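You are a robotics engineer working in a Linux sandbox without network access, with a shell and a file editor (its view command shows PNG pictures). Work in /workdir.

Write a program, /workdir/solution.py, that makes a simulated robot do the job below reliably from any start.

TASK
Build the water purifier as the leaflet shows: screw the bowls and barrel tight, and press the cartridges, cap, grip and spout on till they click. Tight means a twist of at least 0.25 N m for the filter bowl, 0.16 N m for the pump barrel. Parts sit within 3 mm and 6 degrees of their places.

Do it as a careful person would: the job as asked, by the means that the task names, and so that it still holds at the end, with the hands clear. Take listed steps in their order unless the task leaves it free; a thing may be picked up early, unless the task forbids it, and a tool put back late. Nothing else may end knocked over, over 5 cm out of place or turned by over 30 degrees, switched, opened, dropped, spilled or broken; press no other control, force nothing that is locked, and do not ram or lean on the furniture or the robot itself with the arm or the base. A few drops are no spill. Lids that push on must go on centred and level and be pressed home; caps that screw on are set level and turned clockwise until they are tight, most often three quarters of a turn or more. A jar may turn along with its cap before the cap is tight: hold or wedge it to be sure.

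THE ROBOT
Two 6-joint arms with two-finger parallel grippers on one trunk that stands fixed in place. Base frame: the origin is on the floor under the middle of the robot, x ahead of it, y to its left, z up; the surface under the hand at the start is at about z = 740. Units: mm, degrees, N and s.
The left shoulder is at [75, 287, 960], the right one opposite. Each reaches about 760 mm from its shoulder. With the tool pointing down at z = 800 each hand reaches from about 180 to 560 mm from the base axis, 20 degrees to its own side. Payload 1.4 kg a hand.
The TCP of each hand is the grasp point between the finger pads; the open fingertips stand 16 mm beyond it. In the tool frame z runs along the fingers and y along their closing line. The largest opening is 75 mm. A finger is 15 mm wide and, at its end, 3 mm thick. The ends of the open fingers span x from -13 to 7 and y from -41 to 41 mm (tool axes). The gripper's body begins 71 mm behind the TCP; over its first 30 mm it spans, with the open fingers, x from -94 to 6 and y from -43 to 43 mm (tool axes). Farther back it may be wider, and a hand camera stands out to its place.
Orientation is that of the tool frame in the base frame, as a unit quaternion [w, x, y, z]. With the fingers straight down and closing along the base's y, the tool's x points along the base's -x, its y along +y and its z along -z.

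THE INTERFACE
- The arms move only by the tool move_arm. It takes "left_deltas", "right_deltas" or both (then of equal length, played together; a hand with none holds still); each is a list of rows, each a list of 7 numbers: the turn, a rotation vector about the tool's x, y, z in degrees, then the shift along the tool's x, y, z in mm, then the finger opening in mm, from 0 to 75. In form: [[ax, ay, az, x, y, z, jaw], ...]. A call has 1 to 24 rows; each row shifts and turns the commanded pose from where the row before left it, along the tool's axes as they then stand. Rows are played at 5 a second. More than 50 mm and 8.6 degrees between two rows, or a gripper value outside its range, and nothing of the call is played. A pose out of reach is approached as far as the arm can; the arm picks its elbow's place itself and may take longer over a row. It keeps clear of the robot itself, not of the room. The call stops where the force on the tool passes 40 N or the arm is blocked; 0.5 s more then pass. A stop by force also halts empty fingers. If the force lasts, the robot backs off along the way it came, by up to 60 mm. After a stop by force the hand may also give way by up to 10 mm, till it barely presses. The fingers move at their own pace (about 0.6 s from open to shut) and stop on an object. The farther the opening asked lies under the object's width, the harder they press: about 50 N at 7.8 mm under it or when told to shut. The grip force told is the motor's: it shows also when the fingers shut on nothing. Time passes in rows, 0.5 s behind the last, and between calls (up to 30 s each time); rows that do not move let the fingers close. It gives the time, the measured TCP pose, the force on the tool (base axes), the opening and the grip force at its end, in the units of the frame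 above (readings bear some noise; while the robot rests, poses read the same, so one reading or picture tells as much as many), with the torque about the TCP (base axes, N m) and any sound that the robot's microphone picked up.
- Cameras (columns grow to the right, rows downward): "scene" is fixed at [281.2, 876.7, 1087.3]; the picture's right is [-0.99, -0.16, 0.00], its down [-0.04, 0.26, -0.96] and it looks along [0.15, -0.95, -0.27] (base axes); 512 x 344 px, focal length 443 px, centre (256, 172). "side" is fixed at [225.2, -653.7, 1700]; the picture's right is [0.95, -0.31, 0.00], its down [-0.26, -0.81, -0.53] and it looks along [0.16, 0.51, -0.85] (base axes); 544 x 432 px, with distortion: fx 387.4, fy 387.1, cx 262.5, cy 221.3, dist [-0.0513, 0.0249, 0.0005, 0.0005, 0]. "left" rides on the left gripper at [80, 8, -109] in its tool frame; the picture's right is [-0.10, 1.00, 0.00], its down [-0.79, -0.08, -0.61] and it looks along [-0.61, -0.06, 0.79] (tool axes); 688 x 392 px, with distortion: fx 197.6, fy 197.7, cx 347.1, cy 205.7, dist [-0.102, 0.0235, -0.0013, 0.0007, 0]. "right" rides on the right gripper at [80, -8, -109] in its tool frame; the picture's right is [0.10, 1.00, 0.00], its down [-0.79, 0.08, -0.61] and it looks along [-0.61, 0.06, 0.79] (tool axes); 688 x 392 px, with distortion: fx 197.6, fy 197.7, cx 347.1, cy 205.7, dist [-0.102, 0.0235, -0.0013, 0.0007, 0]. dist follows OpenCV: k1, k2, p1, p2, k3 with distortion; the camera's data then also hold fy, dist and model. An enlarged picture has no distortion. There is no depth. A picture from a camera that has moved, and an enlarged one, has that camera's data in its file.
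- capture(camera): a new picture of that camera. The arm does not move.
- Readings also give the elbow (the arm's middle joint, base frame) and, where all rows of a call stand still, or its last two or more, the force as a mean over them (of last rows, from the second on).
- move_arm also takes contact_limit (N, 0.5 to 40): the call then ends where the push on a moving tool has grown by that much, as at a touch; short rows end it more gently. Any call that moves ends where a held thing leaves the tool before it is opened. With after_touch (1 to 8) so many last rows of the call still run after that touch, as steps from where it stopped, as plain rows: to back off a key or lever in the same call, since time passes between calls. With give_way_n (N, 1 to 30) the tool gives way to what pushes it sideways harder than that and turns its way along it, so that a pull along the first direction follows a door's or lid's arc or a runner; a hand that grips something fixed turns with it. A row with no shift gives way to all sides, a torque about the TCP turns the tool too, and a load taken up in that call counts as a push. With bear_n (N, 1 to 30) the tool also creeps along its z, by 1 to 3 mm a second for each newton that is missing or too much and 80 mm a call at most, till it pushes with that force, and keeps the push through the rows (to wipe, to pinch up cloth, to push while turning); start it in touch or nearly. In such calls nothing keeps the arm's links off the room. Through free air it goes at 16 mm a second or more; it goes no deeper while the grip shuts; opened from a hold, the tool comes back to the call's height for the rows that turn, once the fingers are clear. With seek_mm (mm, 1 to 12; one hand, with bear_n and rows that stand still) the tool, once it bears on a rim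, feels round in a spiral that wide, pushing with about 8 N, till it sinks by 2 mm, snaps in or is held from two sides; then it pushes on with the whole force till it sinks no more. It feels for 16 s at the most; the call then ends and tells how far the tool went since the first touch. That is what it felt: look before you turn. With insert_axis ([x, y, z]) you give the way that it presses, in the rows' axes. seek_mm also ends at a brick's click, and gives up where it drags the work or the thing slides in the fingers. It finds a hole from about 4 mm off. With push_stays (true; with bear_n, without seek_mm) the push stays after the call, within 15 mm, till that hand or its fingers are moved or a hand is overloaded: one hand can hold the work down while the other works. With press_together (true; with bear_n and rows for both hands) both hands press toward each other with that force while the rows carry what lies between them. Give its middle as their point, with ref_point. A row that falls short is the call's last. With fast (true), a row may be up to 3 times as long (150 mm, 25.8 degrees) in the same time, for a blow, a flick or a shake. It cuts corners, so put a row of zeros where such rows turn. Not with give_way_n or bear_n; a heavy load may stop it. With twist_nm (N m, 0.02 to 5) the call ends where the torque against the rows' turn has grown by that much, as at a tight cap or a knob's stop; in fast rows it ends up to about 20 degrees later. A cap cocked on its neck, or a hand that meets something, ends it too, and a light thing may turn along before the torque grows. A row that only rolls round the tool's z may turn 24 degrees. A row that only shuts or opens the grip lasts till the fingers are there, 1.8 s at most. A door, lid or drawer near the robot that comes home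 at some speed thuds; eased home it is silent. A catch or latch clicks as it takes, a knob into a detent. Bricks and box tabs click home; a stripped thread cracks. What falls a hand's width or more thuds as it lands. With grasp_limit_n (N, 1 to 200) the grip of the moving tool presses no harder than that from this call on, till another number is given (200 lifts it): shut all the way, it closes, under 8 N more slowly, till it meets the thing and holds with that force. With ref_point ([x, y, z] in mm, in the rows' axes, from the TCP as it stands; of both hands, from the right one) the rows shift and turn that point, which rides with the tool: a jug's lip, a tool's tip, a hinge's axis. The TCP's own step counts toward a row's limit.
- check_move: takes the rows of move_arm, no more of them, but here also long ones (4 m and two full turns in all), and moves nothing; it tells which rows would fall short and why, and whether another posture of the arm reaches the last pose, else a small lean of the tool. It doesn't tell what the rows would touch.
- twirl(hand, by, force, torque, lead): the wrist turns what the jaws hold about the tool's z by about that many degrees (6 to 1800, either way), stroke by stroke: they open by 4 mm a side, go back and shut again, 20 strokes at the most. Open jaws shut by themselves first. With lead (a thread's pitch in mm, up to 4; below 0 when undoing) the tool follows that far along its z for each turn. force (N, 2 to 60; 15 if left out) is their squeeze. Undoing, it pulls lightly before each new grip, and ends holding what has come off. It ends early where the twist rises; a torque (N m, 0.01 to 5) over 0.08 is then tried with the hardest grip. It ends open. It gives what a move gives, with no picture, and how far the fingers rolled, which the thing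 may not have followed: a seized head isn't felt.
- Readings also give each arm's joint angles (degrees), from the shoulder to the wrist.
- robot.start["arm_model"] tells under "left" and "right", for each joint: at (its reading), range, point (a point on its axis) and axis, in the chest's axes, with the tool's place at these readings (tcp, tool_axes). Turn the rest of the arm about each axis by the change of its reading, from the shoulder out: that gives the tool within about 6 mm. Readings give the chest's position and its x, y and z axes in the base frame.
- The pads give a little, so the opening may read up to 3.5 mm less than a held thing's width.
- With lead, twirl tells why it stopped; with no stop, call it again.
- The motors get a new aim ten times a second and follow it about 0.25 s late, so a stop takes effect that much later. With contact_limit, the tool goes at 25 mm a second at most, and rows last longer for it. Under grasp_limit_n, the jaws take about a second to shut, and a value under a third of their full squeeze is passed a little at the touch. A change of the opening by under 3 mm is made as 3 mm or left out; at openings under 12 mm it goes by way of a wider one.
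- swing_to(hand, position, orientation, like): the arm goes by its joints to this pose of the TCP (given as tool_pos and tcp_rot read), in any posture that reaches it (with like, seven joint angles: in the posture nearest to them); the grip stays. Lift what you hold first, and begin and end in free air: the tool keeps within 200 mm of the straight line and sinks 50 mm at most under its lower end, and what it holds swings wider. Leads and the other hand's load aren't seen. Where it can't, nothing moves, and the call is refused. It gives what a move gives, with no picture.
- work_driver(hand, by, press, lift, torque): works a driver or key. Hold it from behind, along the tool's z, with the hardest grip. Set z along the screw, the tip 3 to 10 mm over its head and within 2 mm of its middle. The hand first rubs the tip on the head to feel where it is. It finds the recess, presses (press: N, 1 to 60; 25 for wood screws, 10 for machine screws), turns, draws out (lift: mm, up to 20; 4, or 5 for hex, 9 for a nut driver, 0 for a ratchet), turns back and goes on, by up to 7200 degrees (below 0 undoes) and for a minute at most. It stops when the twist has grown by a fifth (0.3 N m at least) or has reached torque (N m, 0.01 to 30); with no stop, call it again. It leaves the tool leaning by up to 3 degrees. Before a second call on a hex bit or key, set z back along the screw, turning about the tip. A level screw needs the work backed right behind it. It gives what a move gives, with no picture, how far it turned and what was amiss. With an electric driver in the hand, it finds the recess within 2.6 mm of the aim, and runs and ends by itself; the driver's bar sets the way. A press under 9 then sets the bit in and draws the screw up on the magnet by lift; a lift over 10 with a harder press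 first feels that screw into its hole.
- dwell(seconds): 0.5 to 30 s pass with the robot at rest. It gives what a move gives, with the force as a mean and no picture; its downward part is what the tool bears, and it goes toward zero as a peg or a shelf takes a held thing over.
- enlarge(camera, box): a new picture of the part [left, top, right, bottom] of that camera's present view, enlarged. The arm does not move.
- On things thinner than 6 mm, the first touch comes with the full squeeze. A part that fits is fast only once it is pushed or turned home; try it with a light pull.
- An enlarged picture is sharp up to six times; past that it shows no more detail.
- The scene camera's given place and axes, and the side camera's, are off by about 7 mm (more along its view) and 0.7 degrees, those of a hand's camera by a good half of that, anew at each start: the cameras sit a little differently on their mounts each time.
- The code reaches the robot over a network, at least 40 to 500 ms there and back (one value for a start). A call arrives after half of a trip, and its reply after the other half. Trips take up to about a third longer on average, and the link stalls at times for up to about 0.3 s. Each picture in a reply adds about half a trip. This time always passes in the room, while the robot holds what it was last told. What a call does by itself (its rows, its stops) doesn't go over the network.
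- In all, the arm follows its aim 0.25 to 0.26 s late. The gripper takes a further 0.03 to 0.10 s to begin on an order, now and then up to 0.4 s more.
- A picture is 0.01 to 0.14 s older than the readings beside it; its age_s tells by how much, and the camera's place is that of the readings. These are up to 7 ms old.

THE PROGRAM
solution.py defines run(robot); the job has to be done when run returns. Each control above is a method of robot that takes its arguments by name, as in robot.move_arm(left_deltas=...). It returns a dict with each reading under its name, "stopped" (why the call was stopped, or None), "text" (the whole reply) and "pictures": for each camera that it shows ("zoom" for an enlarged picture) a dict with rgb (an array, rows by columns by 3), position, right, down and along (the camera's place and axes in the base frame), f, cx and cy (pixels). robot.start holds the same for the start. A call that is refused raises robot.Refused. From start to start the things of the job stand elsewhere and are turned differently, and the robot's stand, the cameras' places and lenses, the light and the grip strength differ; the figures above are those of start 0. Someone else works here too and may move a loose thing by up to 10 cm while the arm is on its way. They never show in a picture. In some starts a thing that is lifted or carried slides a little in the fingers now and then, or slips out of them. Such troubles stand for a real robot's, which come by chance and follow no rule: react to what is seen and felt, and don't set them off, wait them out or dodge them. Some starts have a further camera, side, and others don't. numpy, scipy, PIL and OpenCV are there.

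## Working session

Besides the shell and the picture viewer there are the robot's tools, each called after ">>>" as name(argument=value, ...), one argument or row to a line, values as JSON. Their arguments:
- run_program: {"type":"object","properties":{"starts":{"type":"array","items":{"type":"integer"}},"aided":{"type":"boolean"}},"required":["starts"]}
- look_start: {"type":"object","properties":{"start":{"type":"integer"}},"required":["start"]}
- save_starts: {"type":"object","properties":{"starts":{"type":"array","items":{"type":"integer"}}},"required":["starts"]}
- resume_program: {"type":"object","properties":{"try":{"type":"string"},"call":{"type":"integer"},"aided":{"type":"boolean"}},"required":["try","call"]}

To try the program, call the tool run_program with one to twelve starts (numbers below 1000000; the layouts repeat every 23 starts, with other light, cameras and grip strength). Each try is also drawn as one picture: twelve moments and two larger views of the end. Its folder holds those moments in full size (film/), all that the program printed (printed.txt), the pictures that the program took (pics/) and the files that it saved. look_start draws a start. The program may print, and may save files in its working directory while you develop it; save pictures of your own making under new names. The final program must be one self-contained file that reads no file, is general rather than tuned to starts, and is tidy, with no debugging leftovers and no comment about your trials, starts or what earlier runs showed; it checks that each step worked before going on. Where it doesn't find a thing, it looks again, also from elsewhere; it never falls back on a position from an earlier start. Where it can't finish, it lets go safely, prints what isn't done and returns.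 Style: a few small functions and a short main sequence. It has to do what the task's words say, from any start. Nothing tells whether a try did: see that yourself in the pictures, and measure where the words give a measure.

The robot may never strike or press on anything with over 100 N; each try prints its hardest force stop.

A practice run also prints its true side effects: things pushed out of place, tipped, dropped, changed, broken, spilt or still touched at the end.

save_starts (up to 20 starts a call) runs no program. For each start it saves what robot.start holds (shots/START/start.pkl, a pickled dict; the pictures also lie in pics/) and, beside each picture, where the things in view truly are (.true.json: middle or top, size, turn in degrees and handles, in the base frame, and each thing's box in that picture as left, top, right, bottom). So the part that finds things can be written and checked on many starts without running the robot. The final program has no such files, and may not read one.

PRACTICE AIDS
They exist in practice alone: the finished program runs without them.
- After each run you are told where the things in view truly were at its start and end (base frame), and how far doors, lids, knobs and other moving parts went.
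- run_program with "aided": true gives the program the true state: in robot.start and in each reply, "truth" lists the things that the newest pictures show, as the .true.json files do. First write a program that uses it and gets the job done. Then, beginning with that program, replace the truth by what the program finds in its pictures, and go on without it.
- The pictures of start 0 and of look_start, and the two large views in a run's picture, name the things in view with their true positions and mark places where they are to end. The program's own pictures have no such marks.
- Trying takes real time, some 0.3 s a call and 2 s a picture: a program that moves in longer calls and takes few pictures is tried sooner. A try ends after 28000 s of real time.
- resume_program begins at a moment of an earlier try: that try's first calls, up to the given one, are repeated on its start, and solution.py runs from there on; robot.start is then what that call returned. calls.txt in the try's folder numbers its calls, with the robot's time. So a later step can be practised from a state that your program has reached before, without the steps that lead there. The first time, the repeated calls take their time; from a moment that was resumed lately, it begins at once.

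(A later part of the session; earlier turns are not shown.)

```bash
cd /workdir; cat src/f_bench.py src/g_find.py src/h_plan.py
```

```text
# ---------------------------------------------------------------- free ways

class Relief:
    """The heights of all that stands on the table, grown sideways by several margins."""
    MARGINS, CORNER, SIZE, CELL = (2, 6, 10, 16), (-600, -900), (520, 900), 2

    def __init__(self, things):
        heights = np.zeros(self.SIZE[::-1], np.float32)
        for points in sorted((apply(pose, piece.skin) for shape, pose in things for piece in shape.pieces), key=lambda p: p[:, 2].max()):
            cv2.fillConvexPoly(heights, cv2.convexHull(np.stack(self.cells(points), 1)), points[:, 2].max())
        self.heights = np.array([cv2.dilate(heights, cv2.getStructuringElement(cv2.MORPH_ELLIPSE, (m + 1, m + 1))) for m in self.MARGINS])

    def cells(self, points):
        return [np.int32((points[..., k] - self.CORNER[k]) / self.CELL + .5).clip(0, self.SIZE[k] - 1) for k in (0, 1)]

    def clearance(self, points):
        """About how far each set of points keeps from everything, up to the widest margin."""
        x, y = self.cells(points)
        over = (np.float32(points[..., 2]) - self.heights.reshape(4, -1).take(y * self.SIZE[0] + x, 1)).min(-1).T
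        return np.maximum(over, [-np.inf, *self.MARGINS[:-1]]).min(-1).clip(max=self.MARGINS[-1])


class Bench:
    """The two arms and all that is known to be on the table."""

    def __init__(self, robot):
        self.arms, self.parts = [Arm(robot, 'left'), Arm(robot, 'right')], purifier_parts()
        self.fixtures, self.rng = [(BASE, np.eye(4))], np.random.default_rng(0)

    def missing(self):
        return [part for part in self.parts if part.pose is None and part not in [arm.part for arm in self.arms]]

    def things(self, but=None, seated=()):
        """The shapes and poses of all but one part, with some of the parts thought to be on their seats."""
        return self.fixtures + [(part.shape, part.seat if part in seated else part.pose) for part in self.parts
                                if part.pose is not None and part is not but]

    def solids(self, but=None):
        return np.vstack([shape.solids @ inv(pose) for shape, pose in self.things(but)])

    def relief(self, but=None, seated=()):
        return Relief([*self.things(but, seated), (PLINTH, shift(*self.arms[0].stand[:2]))])

    def distance(self, points):
        """How far the points are from the nearer shoulder."""
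        return np.min([norm(points[..., :2] - arm.shoulder[:2], axis=-1) for arm in self.arms], 0)


PLINTH = Shape(Box((-100, -435, 0), (172, 435, 125), GREY))
FOREARM_POINTS = Cylinder(42, 120, 265, GREY, shift(x=-60)).points(24)
WRIST_POINTS = Cylinder(36, -105, 36, GREY, rot('y', 90)).points(24)


def clearances(arm, relief, poses, gap):
    """How far the fingers, and the rest of the arm, keep from everything at these poses of the tool."""
    elbow, wrist, tool = links(arm.side, arm.joints(poses))
    rest = np.hstack([apply(poses, HAND_POINTS), apply(poses @ inv(tool) @ elbow, FOREARM_POINTS),
                      apply(poses @ inv(tool) @ wrist, WRIST_POINTS)])
    return relief.clearance(apply(poses, finger_points(gap))), relief.clearance(rest)


def free_way(arm, relief, goal):
    """A path of joint readings up, across and down to the goal, as clear of everything as can be."""
    def gaps(path):
        poses = arm.pose_at(path)
        load = [relief.clearance(apply(poses @ arm.hold, arm.part.shape.skin))] if arm.part else []
        return np.min([*clearances(arm, relief, poses, arm.jaw), *load], 0)

    def exits(T):
        """Paths up from a pose, straight or by the shoulder, each with its length and the room that it leaves."""
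        inward, q = unit((arm.shoulder - T[:3, 3]) * [1, 1, 0]), arm.joints(T)
        lines = [straight(T, shift(*z * (Z + lean * inward)) @ T) for z in range(30, 241, 30) for lean in (0, .5, 1.2)]
        arcs = [np.linspace(q, q - lift * SHOULDER, 2 + lift) for lift in range(0, 31, 5)]
        for path in [arm.joints(line) for line in lines if arm.room(line).min() > 0] + arcs:
            gap, way = gaps(path), (arm.pose_at(path[-1]) - T)[:3, 3]
            yield path, norm(way * [2, 2, 1]), gap[-1] if gap.min() > gap[0] - 1 else gap.min()

    best, most = None, min(*gaps(np.array([arm.q, arm.joints(goal)])), 6) - 4
    ends = sorted(itertools.product(exits(arm.pose), exits(goal)), key=lambda ends: ends[0][1] + ends[1][1])
    for via, ((up, _, room_up), (down, _, room_down)) in itertools.product(([], [parking(arm)], [parking(arm) * [0, 1, 1, 0, 0, 0]]), ends):
        if most < 15 and min(room_up, room_down) > most:
            stops = [up[-1], *via, down[-1]]
            across = np.vstack([np.linspace(p, q, 24) for p, q in zip(stops, stops[1:])])
            room = min(room_up, room_down, gaps(across).min())
            if room > most:
                best, most = np.vstack([up, across, down[::-1]]), room
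    note('way', room=most)
    if best is None:
        raise Failed(f'the {arm.name} arm has no free way')
    return best


def travel(bench, arm, goal):
    """Takes the hand to the goal through the free; the other arm makes way."""
    other = bench.arms[arm.side > 0]
    if other.part is None and abs(other.q - parking(other)).max() > 10 and abs(arm.q - parking(arm)).max() < 10:
        travel(bench, other, other.pose_at(parking(other)))
    arm.fix = np.eye(4)
    checked(arm, arm.follow(free_way(arm, bench.relief(), goal), 30))


def checked(arm, reply):
    if reply['stopped']:
        raise Failed(f'the {arm.name} arm was stopped: {reply["stopped"]}')
    return reply


# ---------------------------------------------------------------- finding the parts

# A colour: the mix of log red, green and blue in which it stands out from the table, and by how much at least.
TONES = {'blue': ((-1, 0, 1), .6), 'grey': ((-1, 0, 1), .13), 'red': ((.5, -1, .5), .15), 'brass': ((.5, .5, -1), .3)}


def colour_patches(view, grid, known):
    """Maps, on a grid of points over the table, of what is blue, red, brass or grey and not among the known solids."""
    points = grid.reshape(-1, 3)
    seen = view.sees(points)
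    seen[seen] = ~hidden(points[seen], view.pose[:3, 3], known - [0, 0, 0, 4])
    seen = seen.reshape(grid.shape[:2])
    r, g, b = np.moveaxis(2 * np.log(sample(view.image, view.project(grid))), -1, 0)
    tones = np.dstack([b - r, (r + b) / 2 - g])
    tones = (tones - np.median(tones[seen], axis=0)) * seen[..., None]
    wood = cv2.medianBlur(np.uint8(128 + 100 * tones[..., 0] * (abs(tones[..., 0]) < .6)), 65) / 100 - 1.28
    cold, red = tones[..., 0] - wood, tones[..., 1]
    masks = (('blue', cold > .85, 8, 1), ('red', (red > .17) & (cold < 0), 7, 8), ('brass', (red < -.09) & (cold < -.25), 4, 1.6),
             ('grey', (cold > .17) & (cold < .85), 6, 1))
    return {colour: gain * cv2.GaussianBlur(np.float32(mask & seen), (0, 0), blur) for colour, mask, blur, gain in masks}


def mark_strength(part, pose, view):
    """About 1 where the picture shows the part's mark at the end where that pose has it, and -1 where at the other end."""
    if not part.mark:
        return 1
    (low, high, cue, contrast), length, radius = part.mark, 2 * part.shape.middle[2], part.shape.pieces[0].radius
    around = radius * rot('z', azimuth(apply(inv(pose), view.pose[:3, 3])) + np.arange(-50, 51, 2))[:, :3, 0]
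    values = []
    for levels in (np.linspace(low, high, 12), length - np.linspace(low, high, 12)):
        pixels = view.project(apply(pose, around + levels[:, None, None] * Z))
        across = np.log(sample(view.image, pixels).mean((0, 2)))
        values.append(across.mean() if cue == 'light' else .2 * np.log(abs(np.diff(across, 2)).mean()))
    return (values[0] - values[1]) / contrast


def colour_match(part, pose, view):
    """How well the part's outline at that pose sets off its colour from what lies around it."""
    (tone, margin), mask = TONES[part.colour], np.zeros(view.rgb.shape[:2], np.uint8)
    for piece in part.shape.pieces:
        cv2.fillConvexPoly(mask, cv2.convexHull(np.int32(view.project(apply(pose, piece.skin)))), 1)
    away = cv2.distanceTransform(1 - mask, cv2.DIST_L2, 3) * view.local(apply(pose, part.shape.middle))[2] / view.f
    tones = 2 * np.log(view.image) @ tone
    inside, outside = tones[mask > 0], tones[(away > 2) & (away < 9)]
    if not (len(inside) and len(outside)):
        return 0
    limit = np.percentile(outside, 40) + margin
    return min(np.mean(inside > limit) / part.fill, 1) * np.mean(outside < limit)


def judged(part, guess, view, expected):
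    """The resting pose next to the guess that best suits the picture, and how well it does, from 0 to 1.

    Colour counts less for a part that is expected there, for standing steel mirrors the table.
    """
    pose, met = fit(part.shape, guess, [view], [.4, .4, 6, 5, 5, 1.5], 9)
    return pose, met * max(colour_match(part, pose, view), .6 * expected)


def twins(part, pose):
    """The pose, and the one that a lying part is easily mistaken for: rolled over, or with its ends swapped."""
    if part.keyed:
        return [pose, pose @ rot('z', 2 * azimuth(-pose[2]))]
    return [pose] + [twist([0, 0, 180, 0, 0, 0], apply(pose, part.shape.middle)) @ pose] * bool(part.mark and abs(pose[2, 2]) < .9)


def identify(part, view, spot):
    """The best of all resting poses near the spot."""
    found, expected = [], part.last_seen is not None and norm(spot - part.last_seen) < 160
    for rest in part.rests + part.tumbles * part.fell:
        poses = shift(*spot[:2]) @ rot('z', np.arange(0, 360, 360 if abs(rest[2, 2]) > .9 else 12)) @ rest
        for guess in search(part.shape, poses, view, 40):
            found.append(judged(part, guess, view, expected))
            found += [judged(part, twin, view, expected) for twin in twins(part, found[-1][0])[1:]]
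    return max(((pose, score * np.clip(mark_strength(part, pose, view), .1, 1) * view.sees(apply(pose, part.shape.skin)).mean() ** 2)
                for pose, score in found), key=lambda f: f[1])


def sightings(bench, arm, centre, wanted):
    """Looks closely at each patch round the centre that has a wanted part's colour; gives (score, name, pose) for each."""
    grid = centre + np.stack(np.meshgrid(*[np.arange(-260, 261, 2.)] * 2, [15]), -1)[:, :, 0]
    inside = (grid[..., 0] - arm.stand[0] > 200) & (bench.distance(grid) < 760)
    view, found = arm.look(apply(arm.pose @ arm.mount, [(-1.1, -.8, 1), (1.1, .3, 1)])), []
    spots = [(guess[:3, 3], [part]) for part in wanted if part.name == 'barrel' and part.last_seen is not None
             for guess in search(BARREL, shift(*(centre + 70 * circle(4)).T), view, 70, 2)]
    for colour, patches in colour_patches(view, grid, bench.solids()).items():
        kinds, patches = {part.name: part for part in wanted if part.colour == colour}, patches * inside
        while kinds and patches.max() > .55:
            spots.append((grid.reshape(-1, 3)[patches.argmax()], kinds.values()))
            patches[norm(grid - spots[-1][0], axis=-1) < 55] = 0
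    for spot, kinds in spots:
        close = arm.look(spot + [(-70, -70, 0), (-70, 70, 0), (70, -70, 0), (70, 70, 0), (0, 0, 115)])
        found += [(score, part.name, pose) for part in kinds for pose, score in [identify(part, close, spot)]]
    return found


def assign(bench, found, least):
    """Gives the missing parts the best sightings that no other part has taken."""
    for score, name, pose in sorted(found, key=lambda f: -f[0]):
        part = next((part for part in bench.missing() if part.name == name), None)
        if part and score > least:
            others = [other.middle for other in bench.parts if other.pose is not None]
            if all(norm(apply(pose, part.shape.middle) - middle) > 32 for middle in others):
                part.pose = pose


def survey(bench, hint=None):
    """Looks over the table, from one place after another, till no part is missing."""
    stand, found = bench.arms[0].stand * [1, 1, 0], []
    spots = [stand + (x, y * side, 0) for side in (1, -1) for x, y in ((600, 90), (600, 370), (340, 330), (330, 60))]
    if hint is not None:
        spots = [hint * [1, 1, 0]] + sorted(spots, key=lambda spot: norm(spot - hint))
    for choice in (0, 5, 20):
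        for spot in spots:
            arm = bench.arms[int(spot[1] < stand[1])]
            postures = viewpoints(arm, spot, 330, 420, 2 * choice)
            travel(bench, arm, arm.pose_at(postures[choice % len(postures)]))
            found += sightings(bench, arm, spot, bench.missing())
            assign(bench, found, .5)
            if not bench.missing():
                return
        assign(bench, found, .27)
        if not bench.missing():
            return
    raise Failed('not to be found: ' + ', '.join(part.name for part in bench.missing()))


# ---------------------------------------------------------------- planning the grasps

HOVER, SLACK = 50, 14


def tool_costs(arm, relief, tools, gap, lift=HOVER, slope=.2, least=1):
    """What it costs to come down to each of these poses of the tool; infinite where the arm can't.

    slope: how far the fingers' closing line may be off the level. least: the room to be left, in degrees and mm.
    """
    costs = np.full(tools.shape[:-2], np.inf)
    able = (tools[..., 2, 2] < -.1) & (abs(tools[..., 2, 1]) < slope)
    able[able] = np.minimum(arm.room(tools[able]), arm.room(shift(z=lift) @ tools[able])) > least
    if able.any():
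        fingers, rest = clearances(arm, relief, tools[able], min(gap, OPEN))
        cost = 1 + 3 / arm.room(tools[able]).clip(.3) + 8 / (fingers + 3).clip(.5) + 10 / rest.clip(.1) + 4 * tools[able][:, 2, 1] ** 2
        for pose in arm.shunned:
            apart = tools[able] - pose
            cost += 6 * ((norm(apart[:, :3, 3], axis=1) < 80) & (norm(apart[:, :3, :3], axis=(1, 2)) < .5))
        costs[able] = np.where((fingers > least - 3) & (rest > least + 2), cost, np.inf)
    return costs


def grasp_costs(arm, relief, part, pose, lift=HOVER, slope=.2):
    """The costs of all grasps of the part at that pose."""
    costs = np.full(part.clear.shape, np.inf)
    for hold, clear in enumerate(part.clear):
        costs[hold, clear] = tool_costs(arm, relief, pose @ part.grasps[hold, clear], part.widths[hold] + SLACK, lift, slope) + part.depths[hold] / 8
    return costs


def fitting_costs(part, grasps):
    """A slanting hand, high on the part, sees and reaches best when the part is fitted."""
    tilt = np.degrees(np.arctan2(-grasps[..., 2, 0], -grasps[..., 2, 2]))
    height = (part.spots[:, 2, 3].max() - grasps[..., 2, 3]).clip(0)
    able = (tilt > 8) & ((tilt < 70) & (norm(grasps[..., :2, 3], axis=-1) < 16) if part.keyed else tilt < 56)
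    return np.where(able, ((tilt - 32) / 14) ** 2 + height / 20, np.inf)


def any_spin(part, costs):
    """A round part may be turned about its axis as one likes."""
    return costs if part.keyed else costs.min(-1, keepdims=True) + 0 * SPINS


def resting_places(bench, reliefs, part, count=40):
    """Free places on the table, within easy reach, to set the part down on."""
    places = []
    for _ in range(2000):
        rest = part.rests[bench.rng.integers(len(part.rests))]
        spot = bench.arms[0].stand[:2] + bench.rng.uniform([290, -420], [500, 420])
        pose = shift(*spot) @ rot('z', bench.rng.uniform(0, 360)) @ rest
        points = apply(pose, part.shape.skin)
        if len(places) < count and points[:, 2].min() < 2 and all(relief.clearance(points * [1, 1, 0] + 17 * Z) >= 16 for relief in reliefs):
            places.append(pose)
    return places


class Plan:
    """The cheapest ways to a part's seat, by way of resting places where the grasp has to change.

    relief: what stands on the table now. later: the same once the part's turn has come.
    onward: for each arm and grasp, the cost of the rest of the way. from_there: the same for each of the places.
    """

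    def __init__(self, bench, part):
        self.arms, self.rng, self.part, self.relief = bench.arms, bench.rng, part, bench.relief(part)
        self.later = relief = bench.relief(part, seated=bench.parts[:bench.parts.index(part)])
        self.places = resting_places(bench, [self.relief, relief], part)
        seat = np.min([[grasp_costs(arm, relief, part, part.seat @ rot('z', spin), part.entry + 12) + abs(spin) / 30 for arm in bench.arms]
                       for spin in (range(-135, 136, 15) if part.keyed else [0])], 0) + fitting_costs(part, part.grasps)
        seat[:, [not hold.fits for hold in part.holds]] = np.inf
        seat[:, part.depths > 10] += 4 * (part.torque > 0)
        costs = np.array([[grasp_costs(arm, relief, part, pose, slope=.6 if part.keyed else .2) for arm in bench.arms] for pose in self.places])
        self.onward = any_spin(part, seat + 8 / (np.isfinite(seat).sum(-1, keepdims=True) + 1))
        for _ in range(3):
            self.from_there = (costs + self.onward).min((1, 2, 3, 4))
            self.onward = np.minimum(self.onward, (any_spin(part, costs).T + self.from_there).T.min(0))

    def first_grasp(self, relief):
        """The best way to pick the part up: cost, arm, grasp, opening, and how far askew the fingers shut."""
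        part, ways = self.part, []
        kinds = [(0, SLACK), (0, SLACK / 2)] + [(askew, slack) for askew in (12, -12, 22, -22, 35, -35, 50, -50)
                                                for slack in (SLACK + abs(askew) / 2, OPEN) if abs(part.pose[2, 2]) < .5]
        for (arm, onward), (askew, slack), hold in itertools.product(zip(self.arms, self.onward), kinds, range(len(part.widths))):
            pose, gap = turned(part, hold, askew), min(part.widths[hold] + slack, OPEN)
            able = part.clear[hold] & np.isfinite(onward[hold])
            tools = pose @ part.grasps[hold, able]
            costs = tool_costs(arm, relief, tools, gap, slope=.85) + onward[hold, able]
            if askew:
                near = np.isfinite(costs)
                costs[near] += np.where(within(apply(inv(tools[near]) @ part.pose, part.shape.skin), hand_solids(gap), 2.5), np.inf, 0)
                costs += 0 if relief.clearance(apply(pose, part.shape.skin) + 3 * Z) > 0 else np.inf
            if len(costs):
                extra = part.depths[hold] / 8 + (3 + abs(askew) / 8 if askew else SLACK / slack)
                ways.append(Grasp(costs.min() + extra, arm, hold, part.grasps[hold, able][costs.argmin()], gap, askew))
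        return min(ways, key=lambda way: way.cost)

    def next_stop(self, arm, may_fit=True):
        """Where the held part had best go: whether to its seat, and the part's pose there."""
        part, spins, gap = self.part, np.arange(-180, 180, 5), arm.gap + SLACK
        poses = np.array([part.seat, *self.places])[:, None] @ rot('z', spins)
        tools = poses @ inv(arm.hold)
        costs = np.r_[tool_costs(arm, self.relief, tools[:1], gap, part.entry + 12, .3, -2) + fitting_costs(part, inv(arm.hold)),
                      tool_costs(arm, self.relief, tools[1:], gap, HOVER, .85, -2) + self.from_there[:, None]]
        if part.keyed:
            costs[0] += np.where(abs(spins) > 135, np.inf, abs(spins) / 30)
            costs[1:, spins != 0] = np.inf
        costs[0] += 0 if may_fit and part.holds[arm.grasp.hold].fits else np.inf
        best = np.unravel_index(costs.argmin(), costs.shape)
        if np.isinf(costs[best]):
            raise Stuck(f'the {part.name} is held so that it can go nowhere')
        return best[0] == 0, poses[best]

    def last_resort(self, arm):
        """For a part that is held so that it can't be set to rest: its lowest pose over a free place, to tip over from."""
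        turns = Rotation.random(4000, self.rng).as_matrix()
        poses = np.array(self.places)[np.arange(len(turns)) % len(self.places)]
        poses[:, :3, :3] = turns
        poses[:, 2, 3] -= apply(poses, self.part.shape.skin)[..., 2].min(1)
        costs = tool_costs(arm, self.relief, poses @ inv(arm.hold), arm.gap + SLACK, slope=.85)
        return poses[(costs + apply(poses, [self.part.shape.middle])[:, 0, 2]).argmin()]


Grasp = collections.namedtuple('Grasp', 'cost arm hold tool gap askew')


def turned(part, hold, askew):
    """The part's pose once the fingers, shutting askew, have turned it about the place of their hold."""
    return twist([0, 0, askew, 0, 0, 0], (part.pose @ part.spots[hold])[:3, 3]) @ part.pose


def across_hook(grasps):
    """Whether the pads lie on both sides of the spout's hook, so that they fix its turn."""
    return (abs(grasps[..., 1, 1]) > .99) & (grasps[..., 2, 3] > 65)


def turning_grasp(bench, part, turn):
    """The grasp of a part that stands on its place with which it can be taken through the most of that turn."""
    relief = bench.relief(part)
    costs = np.array([[grasp_costs(arm, relief, part, part.pose @ rot('z', spin), 8 if spin else HOVER) for arm in bench.arms]
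                      for spin in np.linspace(0, turn, 2 + int(abs(turn) / 10))])
    costs = costs[0] + np.maximum.accumulate(costs).clip(max=60).mean(0) + fitting_costs(part, part.grasps)
    costs += np.where(part.keyed & ~across_hook(part.grasps), np.inf, 0)
    arm, hold, *rest = np.unravel_index(costs.argmin(), costs.shape)
    return Grasp(costs.min(), bench.arms[arm], hold, part.grasps[hold][tuple(rest)], min(part.widths[hold] + SLACK, OPEN), 0)


def raking_stroke(bench, part):
    """The arm, and the first and last pose of its tool, for drawing the part closer."""
    relief, ways = bench.relief(part), []
    for arm, aside, tilt in itertools.product(bench.arms, range(-30, 31, 10), range(30, 66, 5)):
        lane = shift(*part.middle[:2]) @ rot('z', azimuth(part.middle - arm.shoulder) + aside)
        points = apply(inv(lane) @ part.pose, part.shape.skin)
        points = points[abs(points[:, 1]) < 9]
        x, _, z = points[(points @ rot('y', -tilt)[:3, 0]).argmax()]
        for short, roll in itertools.product((0, 8, 16, 28), (-100, -90, -80, -65, 0, 65, 80, 90, 100)):
            tips = lane @ shift(x + 16 - short - np.array([0, 25, 38, 50]), 0, max(z - 14, 5))
            tools = tips @ rot('y', 180 - tilt) @ rot('z', roll) @ shift(-2, 0, -16)
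            costs = np.maximum.accumulate(tool_costs(arm, relief, tools, 0, slope=1)) + [np.inf, 8, 4, 0]
            ways.append((costs.min() + short / 3 + tilt / 20 + abs(aside) / 20, arm, tools[0], tools[costs.argmin()]))
    cost, arm, start, end = min(ways, key=lambda way: way[0])
    note('rake', cost=cost, arm=arm.name, q=arm.joints(start), tip=apply(start, 16 * Z) - part.middle, tilt=angle(-Z, start[:3, 2]), way=norm(start - end))
    if np.isinf(cost):
        part.lose()
        raise Failed(f'the {part.name} is out of reach')
    return arm, start, end
```

```bash
cd /workdir; cat src/i_hands.py src/j_fit.py
```

```text
# ---------------------------------------------------------------- picking up and setting down

def box_round(shape, pose, margin):
    points = apply(pose, shape.skin)
    return np.vstack([points[::3] + margin * way for way in (X, Y, Z, -X, -Y, -Z)])


def look_again(bench, arm, part):
    """Measures from close by where the resting part is; gives how far off it was, or marks it as missing."""
    view = arm.look(box_round(part.shape, part.pose, 18)).behind(bench.solids(but=part))
    yaws = (0,) if abs(part.pose[2, 2]) > .9 else (-14, -7, 0, 7, 14)
    guesses = search(part.shape, [twist([0, 0, yaw, 0, 0, 0], part.middle) @ part.pose for yaw in yaws], view, 20)
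    guesses = [twin for guess in guesses for twin in twins(part, guess)] if part.keyed else guesses
    pose, score = max((judged(part, guess, view, True) for guess in guesses), key=lambda f: f[1])
    note('look_again', view, part.shape, pose, score=score, mark=mark_strength(part, pose, view), off=untwist(pose @ inv(part.pose), part.middle))
    if score < .22 or mark_strength(part, pose, view) < -.5:
        arm.shunned.append(arm.pose)
        part.lose()
        survey(bench, part.last_seen)
        return np.inf
    off, part.pose = norm(apply(pose, part.shape.skin) - apply(part.pose, part.shape.skin), axis=1).max(), pose
    return off


def measure_hold(arm, view=None):
    """Measures how the held part sits between the fingers, in which it may have slid or swung."""
    shape, before, pose = arm.part.shape, arm.anchor, arm.pose @ arm.hold
    view = copy.copy(view or arm.look(np.r_[box_round(shape, pose, 8), box_round(shape, shift(z=-20) @ pose, 8)]))
    view.pose, down = arm.mount, unit(arm.pose[2, :3] * [-1, 0, -1])
    stays = fit(shape, before, [view], [.3, 1, .3, .6, .3, .6], 6, shape is SEAL)
    moves = [np.r_[turn * Y, way] for turn, way in ((0, 0 * X), (0, 5 * X), (0, -5 * X), (0, 5 * Z), (0, -5 * Z), (7, 0 * X), (-7, 0 * X))]
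    if stays[1] < .7:
        moves += [np.r_[turn * Y, way * down] for turn in range(-40, 41, 8) for way in range(0, 37, 6)]
    slid = [fit(shape, twist(move) @ before, [view], [1, 3, 1, 3, .6, 3], 12, shape is SEAL) for move in moves]
    merits = [met - min(abs(untwist(hold @ inv(before))) @ [.02, .02, .02, .01, .01, .01], .14) for hold, met in slid]
    if max(merits) > stays[1] + .04:
        stays = slid[np.argmax(merits)]
        arm.anchor = stays[0]
    arm.hold = stays[0]
    note('hold', view, shape, arm.hold, met=stays[1], off=untwist(arm.hold @ inv(before), apply(before, np.zeros(3))), slid=untwist(arm.hold @ arm.grasp.tool))


def take(bench, part, grasp, look):
    """Grips the part; False where a look shows it elsewhere than was thought."""
    note('grasp', part=part.name, cost=grasp.cost, arm=grasp.arm.name, hold=grasp.hold, askew=grasp.askew, gap=grasp.gap,
         tilt=np.degrees(np.arctan2(-grasp.tool[2, 0], -grasp.tool[2, 2])))
    if np.isinf(grasp.cost):
        raise Failed(f'the {part.name} cannot be reached')
    arm, arm.jaw = grasp.arm, grasp.gap
    travel(bench, arm, shift(z=HOVER) @ turned(part, grasp.hold, grasp.askew) @ grasp.tool)
    if look(bench, arm, part) > 16:
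        return False
    tool = turned(part, grasp.hold, grasp.askew) @ grasp.tool
    arm.move(shift(z=35) @ tool @ shift(z=-12))
    arm.move(shift(z=8) @ tool @ shift(z=-10), 10)
    if look(bench, arm, part) > 16:
        return False
    tool = turned(part, grasp.hold, grasp.askew) @ grasp.tool
    reply = arm.move(shift(z=-4 * (apply(tool, finger_points(grasp.gap))[:, 2].min() < 1)) @ tool, 6)
    note('at grasp', off=untwist(inv(tool) @ arm.pose), stopped=reply['stopped'])
    if reply['stopped'] or norm((arm.pose - tool)[:3, 3]) > 9:
        raise Failed(f'the hand does not get down to the {part.name}')
    arm.part, arm.hold = part, inv(arm.pose) @ turned(part, grasp.hold, grasp.askew)
    arm.hold[1, 3] -= (arm.hold @ grasp.tool)[1, 3]
    arm.anchor, arm.grasp, part.pose = arm.hold, grasp, None
    arm.grip(0, grasp_limit_n=part.holds[grasp.hold].squeeze)
    note('gripped', gap=arm.gap, width=part.widths[grasp.hold])
    return True


def rise(arm, back):
    """Draws the hand back along the fingers and up; just up, or up by the shoulder, where the reach is too short."""
    ways = [arm.joints(np.r_[straight(arm.pose, via), straight(via, shift(z=HOVER - back / 2) @ via)])
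            for via in (arm.pose @ shift(z=-back), arm.pose)]
    return arm.follow(next((way for way in ways if np.isfinite(way).all()), [arm.q - 5 * SHOULDER]), 12)


def lift(arm):
    checked(arm, rise(arm, 0))
    measure_hold(arm)


def let_go(arm, pose):
    """Opens the fingers and lifts the hand off the part, which stays at that pose."""
    arm.part.pose, arm.part = pose, None
    arm.grip(min(arm.gap + SLACK + 2, OPEN))
    rise(arm, 20)


def set_down(bench, arm, pose):
    travel(bench, arm, shift(z=25) @ pose @ inv(arm.hold))
    measure_hold(arm)
    arm.move(shift(z=6) @ pose @ inv(arm.hold), 10)
    arm.push(shift(z=-4) @ pose @ inv(arm.hold), pose[:3, 3], 1)
    note('set down', off=untwist(inv(pose) @ arm.pose @ arm.hold))
    let_go(arm, pose)


def rake(bench, part):
    """Draws a part that lies too far off for a grasp toward the robot, with the shut fingers laid over it."""
    arm, start, end = raking_stroke(bench, part)
    arm.jaw = 0
    travel(bench, arm, shift(z=HOVER) @ start)
    if look_again(bench, arm, part) < 5:
        arm.move(shift(z=HOVER - 15) @ start, 8)
        arm.follow([arm.joints(straight(a, b)) for a, b in ((arm.pose, start), (start, end), (end, shift(z=HOVER) @ end))], 5)
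        part.lose()
        survey(bench, part.last_seen)
        note('raked', by=part.middle - part.last_seen)


def pick_up(bench, plan):
    """Lifts the plan's part and gives the arm that holds it; or None where it first had to be raked or found again."""
    grasp = plan.first_grasp(plan.relief)
    if np.isinf(grasp.cost):
        rake(bench, plan.part)
    elif take(bench, plan.part, grasp, look_again):
        lift(grasp.arm)
        return grasp.arm


def fetch(bench, part):
    """Moves the part to a handier place if it lies far off or the purifier will get in its way; tells whether that is done."""
    plan = Plan(bench, part)
    if bench.distance(part.middle) < 620 and plan.first_grasp(plan.later).cost < plan.first_grasp(plan.relief).cost + 1.5:
        return True
    if arm := pick_up(bench, plan):
        set_down(bench, arm, plan.next_stop(arm, may_fit=False)[1])
    return bool(arm)


def bring(bench, part):
    """Takes the part, by way of the table where the grasp has to change, to over its seat.

    Gives the arm and the seat, turned to suit that arm.
    """
    for _ in range(10):
        plan = Plan(bench, part)
        if arm := pick_up(bench, plan):
            to_seat, pose = plan.next_stop(arm)
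            if to_seat:
                travel(bench, arm, shift(z=part.entry + 18) @ pose @ inv(arm.hold))
                return arm, pose
            set_down(bench, arm, pose)
    raise Failed(f'the {part.name} could not be got hold of')


# ---------------------------------------------------------------- fitting the parts

PITCH = 3


class Assembly:
    """The base with all that has been fitted to it, as one rigid thing."""

    def __init__(self, bench, middle):
        self.things, self.middle = [(BASE, np.eye(4))] + [(part.shape, part.pose) for part in bench.parts if part.fitted], middle

    def edges(self, pose, eye):
        return np.vstack([shape.edges(pose @ place, eye) for shape, place in self.things])


def sight(bench, arm, mouth, also=None):
    """Corrects the hand's pose, and the hold of its part, from one picture of the place that the part goes onto."""
    part, points = arm.part, np.vstack([mouth - 20 * Z + 42 * circle(8), mouth + 32 * circle(8)])
    shown = [box_round(part.shape, arm.pose @ arm.hold, 6)] if part else [box_round(also.shape, also.pose, 15)] if also else []
    view = arm.look(np.vstack([points, *shown]))
    screens = [bench.solids()]
    if part:
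        measure_hold(arm, view.behind(screens[0]))
        screens.append(part.shape.solids @ inv(arm.pose @ arm.hold))
    seen, met = fit(Assembly(bench, mouth), np.eye(4), [view.behind(np.vstack(screens))], [.4, .4, .4, 3, 3, 3], 14)
    note('sight', view.behind(np.vstack(screens)), Assembly(bench, mouth), seen, met=met, off=untwist(seen, mouth))
    arm.fix = inv(seen) @ arm.fix
    view.pose = arm.pose @ arm.mount
    return view


def line_up(bench, arm, goal, mouth, tolerance):
    """Brings the held part, or the empty tool, to the goal as the camera sees it; tolerance is in mm along the goal's x and y."""
    off = np.zeros(6)
    for attempt in range(12):
        hold = arm.hold if arm.part else np.eye(4)
        arm.land(shift(*off[3:] * .35 * (attempt > 1)) @ shift(z=4 * (attempt == 0)) @ goal @ inv(hold), mouth)
        sight(bench, arm, mouth)
        off = untwist(arm.pose @ (arm.hold if arm.part else hold) @ inv(goal), mouth)
        note('line up', off=off)
        if attempt and norm((off[3:] @ goal[:3, :2]) / tolerance) < 1 + attempt / 10 and norm(off[:2]) < 1.5 and abs(off[5]) < 2.5:
            return
        if attempt > 1 and norm(off[3:]) > 12:
            break
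    raise Failed('the hand could not be lined up')


def see_seal(bench, arm, part):
    """Measures how the seal hangs on its boss; gives the height of its highest place over its seat."""
    boss = part.seat @ shift(z=-22)
    view = sight(bench, arm, apply(boss, 20 * Z)).behind(BASE.solids)
    hangs = [(0, z, tilt) for tilt in (0, 7, 14) for z in range(tilt // 2, 19, 3)] + [(1, 11, 24), (4, 11, 27), (7, 12, 30), (12, 13, 33)]
    guesses = [boss @ rot('z', way) @ shift(0, -aside, z) @ rot('x', tilt)
               for aside, z, tilt in hangs for way in range(0, 360, 840 // (tilt + 2))]
    part.pose, met = max((fit(SEAL, guess, [view], [8, 8, 1, 2, 2, 5], 10) for guess in guesses), key=lambda f: f[1])
    note('seal', view, SEAL, part.pose, met=met, at=apply(inv(boss) @ part.pose, 2 * Z), tilt=angle(part.pose[:3, 2], Z), az=azimuth(part.pose[:3, 2]))
    if met < .55:
        part.lose()
        raise Failed('the seal is not on its boss')
    return apply(inv(boss) @ part.pose, 24 * circle(12))[:, 2].max()


def lay_seal(bench, arm, seat):
    line_up(bench, arm, seat, seat[:3, 3], .7)
    arm.part.pose, arm.part.placed, arm.part = shift(z=-6) @ seat, True, None
    arm.grip(13)
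    arm.move(shift(z=25) @ arm.pose, 10)


def work_seal_down(bench, arm, part):
    """Presses the seal down its boss with both fingertips, one of them on its high side."""
    boss = part.seat @ shift(z=-22)
    for _ in range(7):
        height = see_seal(bench, arm, part)
        if height < 1.5:
            return True
        if height > 19.7:
            break
        slope = -(rot('z', SPINS)[:, :3, 0] @ part.pose[:3, 2])
        tools = boss @ rot('z', SPINS) @ shift(np.clip(25 * slope, -5, 5), 0, 4) @ rot('y', 180 - TILTS[:, None]) @ shift(-6, 0, -16)
        costs = tool_costs(arm, bench.relief(part), tools, 47, 45) + abs(TILTS[:, None] - 20) / 10 + 40 * abs(slope)
        tool, arm.jaw = tools[np.unravel_index(costs.argmin(), costs.shape)], 47
        travel(bench, arm, shift(z=42) @ tool)
        line_up(bench, arm, shift(z=max(height, 14) + 4) @ tool, apply(boss, 22 * Z), [2.5, .6])
        arm.push(tool, boss[:3, 3], 20, 4)
        arm.move(shift(z=42) @ tool, 10)
    part.placed = False
    raise Failed('the seal has hooked on its boss')


def held_seat(arm):
    """The held part's seat, turned as the part now is."""
    return arm.part.seat @ rot('z', azimuth((inv(arm.part.seat) @ arm.pose @ arm.hold)[:3, 0]))


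def held_height(arm):
    return (arm.pose @ arm.hold - arm.part.seat)[2, 3]


def enter(bench, arm, seat, mouth_height, tolerance):
    """Lines the held part up and lets it down with a light push, till it has passed the mouth."""
    mouth = apply(seat, mouth_height * Z)
    if held_height(arm) > mouth_height + 30:
        checked(arm, arm.move(shift(z=mouth_height + 21) @ seat @ inv(arm.hold), 10))
    for beyond in (0, 0, .8, -.8, 1.6, -1.6, 2.4, -2.4):
        aside = beyond * unit((mouth - (arm.pose @ arm.mount)[:3, 3]) * [1, 1, 0])
        line_up(bench, arm, shift(*aside + (mouth_height + 4) * Z) @ seat, mouth, tolerance)
        arm.push(shift(*aside + max(mouth_height - 16, -3) * Z) @ seat @ inv(arm.hold), mouth, 5)
        sight(bench, arm, mouth)
        note('entered', off=untwist(arm.pose @ arm.hold @ inv(seat), seat[:3, 3]), mouth=mouth_height)
        if held_height(arm) < mouth_height - 2:
            return
    raise Failed(f'the {arm.part.name} does not go on')


def press_home(bench, arm):
    """Presses the part down till it clicks."""
    seat = held_seat(arm)
    if not arm.part.fast:
        arm.push(shift(z=-20) @ seat @ inv(arm.hold), seat[:3, 3], 32)


def swivel(bench, arm):
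    """Turns the spout in its socket, as far as this grasp allows, and presses it home once it points the right way."""
    part = arm.part
    for _ in range(4 * (across_hook(inv(arm.hold)) and not part.fast)):
        sight(bench, arm, part.seat[:3, 3])
        arm.hold = arm.hold @ rot('z', azimuth(arm.hold[1, :3] * np.sign(arm.hold[1, 1])) - 90)
        seat = shift(z=held_height(arm)) @ held_seat(arm)
        turn = azimuth((inv(seat) @ part.seat)[:3, 0])
        note('swivel', turn=turn, off=untwist(arm.pose @ arm.hold @ inv(part.seat), part.seat[:3, 3]))
        if abs(turn) < 1.5:
            return press_home(bench, arm)
        tools = seat @ rot('z', np.linspace(0, turn, 2 + int(abs(turn) / 3))[1:]) @ inv(arm.hold)
        able = np.cumprod(np.isfinite(tool_costs(arm, bench.relief(), tools, arm.gap + SLACK, 8))) > 0
        if not able.any():
            return
        arm.follow(arm.joints(tools[able]), 10, twist_nm=.6)


def lower_piston(bench, arm):
    seat = held_seat(arm)
    checked(arm, arm.move(shift(z=8) @ seat @ inv(arm.hold), 8))
    arm.push(shift(z=-3) @ seat @ inv(arm.hold), seat[:3, 3], 4)
    arm.part.fast = True


class Strokes:
    """Turns the tool about the axis of a part that is screwed on; angles count from the seat, anticlockwise."""

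    def __init__(self, bench, arm):
        self.arm, self.seat, self.height, self.grasp, self.droop = arm, held_seat(arm), held_height(arm), inv(arm.hold), arm.droop
        angles, self.gap = np.arange(-180, 180, 3), min(arm.gap + 24, OPEN)
        tools = self.tools(angles)
        able = np.isfinite(tool_costs(arm, bench.relief(), shift(z=-self.height) @ tools, self.gap, self.height, least=4))
        able = able & (arm.room(tools) > 7) | (abs(angles) < 9)
        self.first, self.last = angles[~able & (angles > 0)].min() - 6, angles[~able & (angles < 0)].max() + 12

    def tools(self, angles):
        return shift(z=self.height) @ self.seat @ rot('z', angles) @ self.grasp

    @property
    def angle(self):
        return azimuth((inv(self.seat) @ self.arm.pose @ inv(self.grasp))[:3, 0])

    def aims(self, angles, force):
        q = self.arm.joints(shift(z=self.droop) @ self.tools(angles))
        return [q + self.arm.strain(q, self.seat[:3, 3], -force * Z) for q in q]

    def turn(self, end, force, **options):
        """Turns on to that angle while pushing down; tells whether it got there."""
        aims = self.aims(np.linspace(self.angle, end, 60), force)
        self.arm.lean(aims[1])
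        self.arm.q = aims[1]
        return not self.arm.follow(aims[2:], 26, False, **options)['stopped']

    def resists(self, torque):
        """Turns on degree by degree; tells whether the twist rises to that much."""
        twists = [0]
        for aim in self.aims(self.angle - np.arange(1, 9), 2):
            self.arm.lean(aim)
            twists.append(self.arm.torque[2])
            note('creep', angle=self.angle, tz=twists[-1], f=self.arm.force)
            if np.mean(twists[-2:]) > torque:
                return True
        return False

    def regrip(self):
        """Opens the fingers, goes back round and grips again."""
        arm, part = self.arm, self.arm.part
        arm.lean(arm.joints(shift(z=self.droop) @ arm.pose))
        part.pose, arm.part = shift(z=self.height) @ self.seat, None
        arm.grip(self.gap)
        self.turn(self.first, 0)
        short = (self.tools(self.first) - arm.pose)[:3, 3]
        self.droop += short[2]
        if norm(short) > 4:
            arm.move(self.tools(self.first), 5)
        part.pose, arm.part = None, part
        arm.grip(0)


def see_placed(bench, arm, part):
    """Measures how high and how turned a part stands on its place; gives by how much that has changed."""
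    view = sight(bench, arm, apply(part.seat, part.shape.middle * Z), part).behind(bench.solids(but=part))
    upright = part.seat @ rot('z', azimuth((inv(part.seat) @ part.pose)[:3, 0]))
    fits = [(*fit(part.shape, shift(z=z) @ upright @ rot('z', spin), [view], [.5, .5, 5, .5, .5, 4], 10, False), abs(spin) / 200)
            for z in (0, 4, 8, 12) for spin in (range(-60, 61, 15) if part.keyed else [0])]
    pose, met, _ = max(fits, key=lambda f: f[1] - f[2])
    note('placed', view, part.shape, pose, met=met, off=untwist(pose @ inv(part.seat), part.seat[:3, 3]))
    if met < .35:
        part.lose()
        raise Failed(f'the {part.name} is not on its place')
    change, part.pose = norm((pose - part.pose)[:3, 3]), pose if part.keyed else shift(z=(pose - upright)[2, 3]) @ upright
    return change


def screw_on(bench, arm):
    """Turns the part clockwise on its thread till it is tight; a stop counts only once a new stroke gets no farther."""
    part, strokes, stops = arm.part, Strokes(bench, arm), 0
    for _ in range(45):
        start, done = strokes.angle, strokes.turn(strokes.last, 3, twist_nm=part.torque + .08)
        note('stroke', start=start, end=strokes.angle, tz=arm.torque[2], f=arm.force, droop=strokes.droop, off=untwist(arm.pose @ inv(strokes.tools(strokes.angle)), arm.pose[:3, 3]))
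        turn = start - strokes.angle
        strokes.height = max(strokes.height - turn * PITCH / 360, 0)
        if done and arm.torque[2] < part.torque:
            stops = 0
        else:
            stops = stops * (done or turn < 25) + 1 + strokes.resists(1.9 * part.torque)
        if stops > 3:
            part.fast = True
            break
        strokes.regrip()
    arm.lean(arm.joints(shift(z=strokes.droop) @ arm.pose))
```

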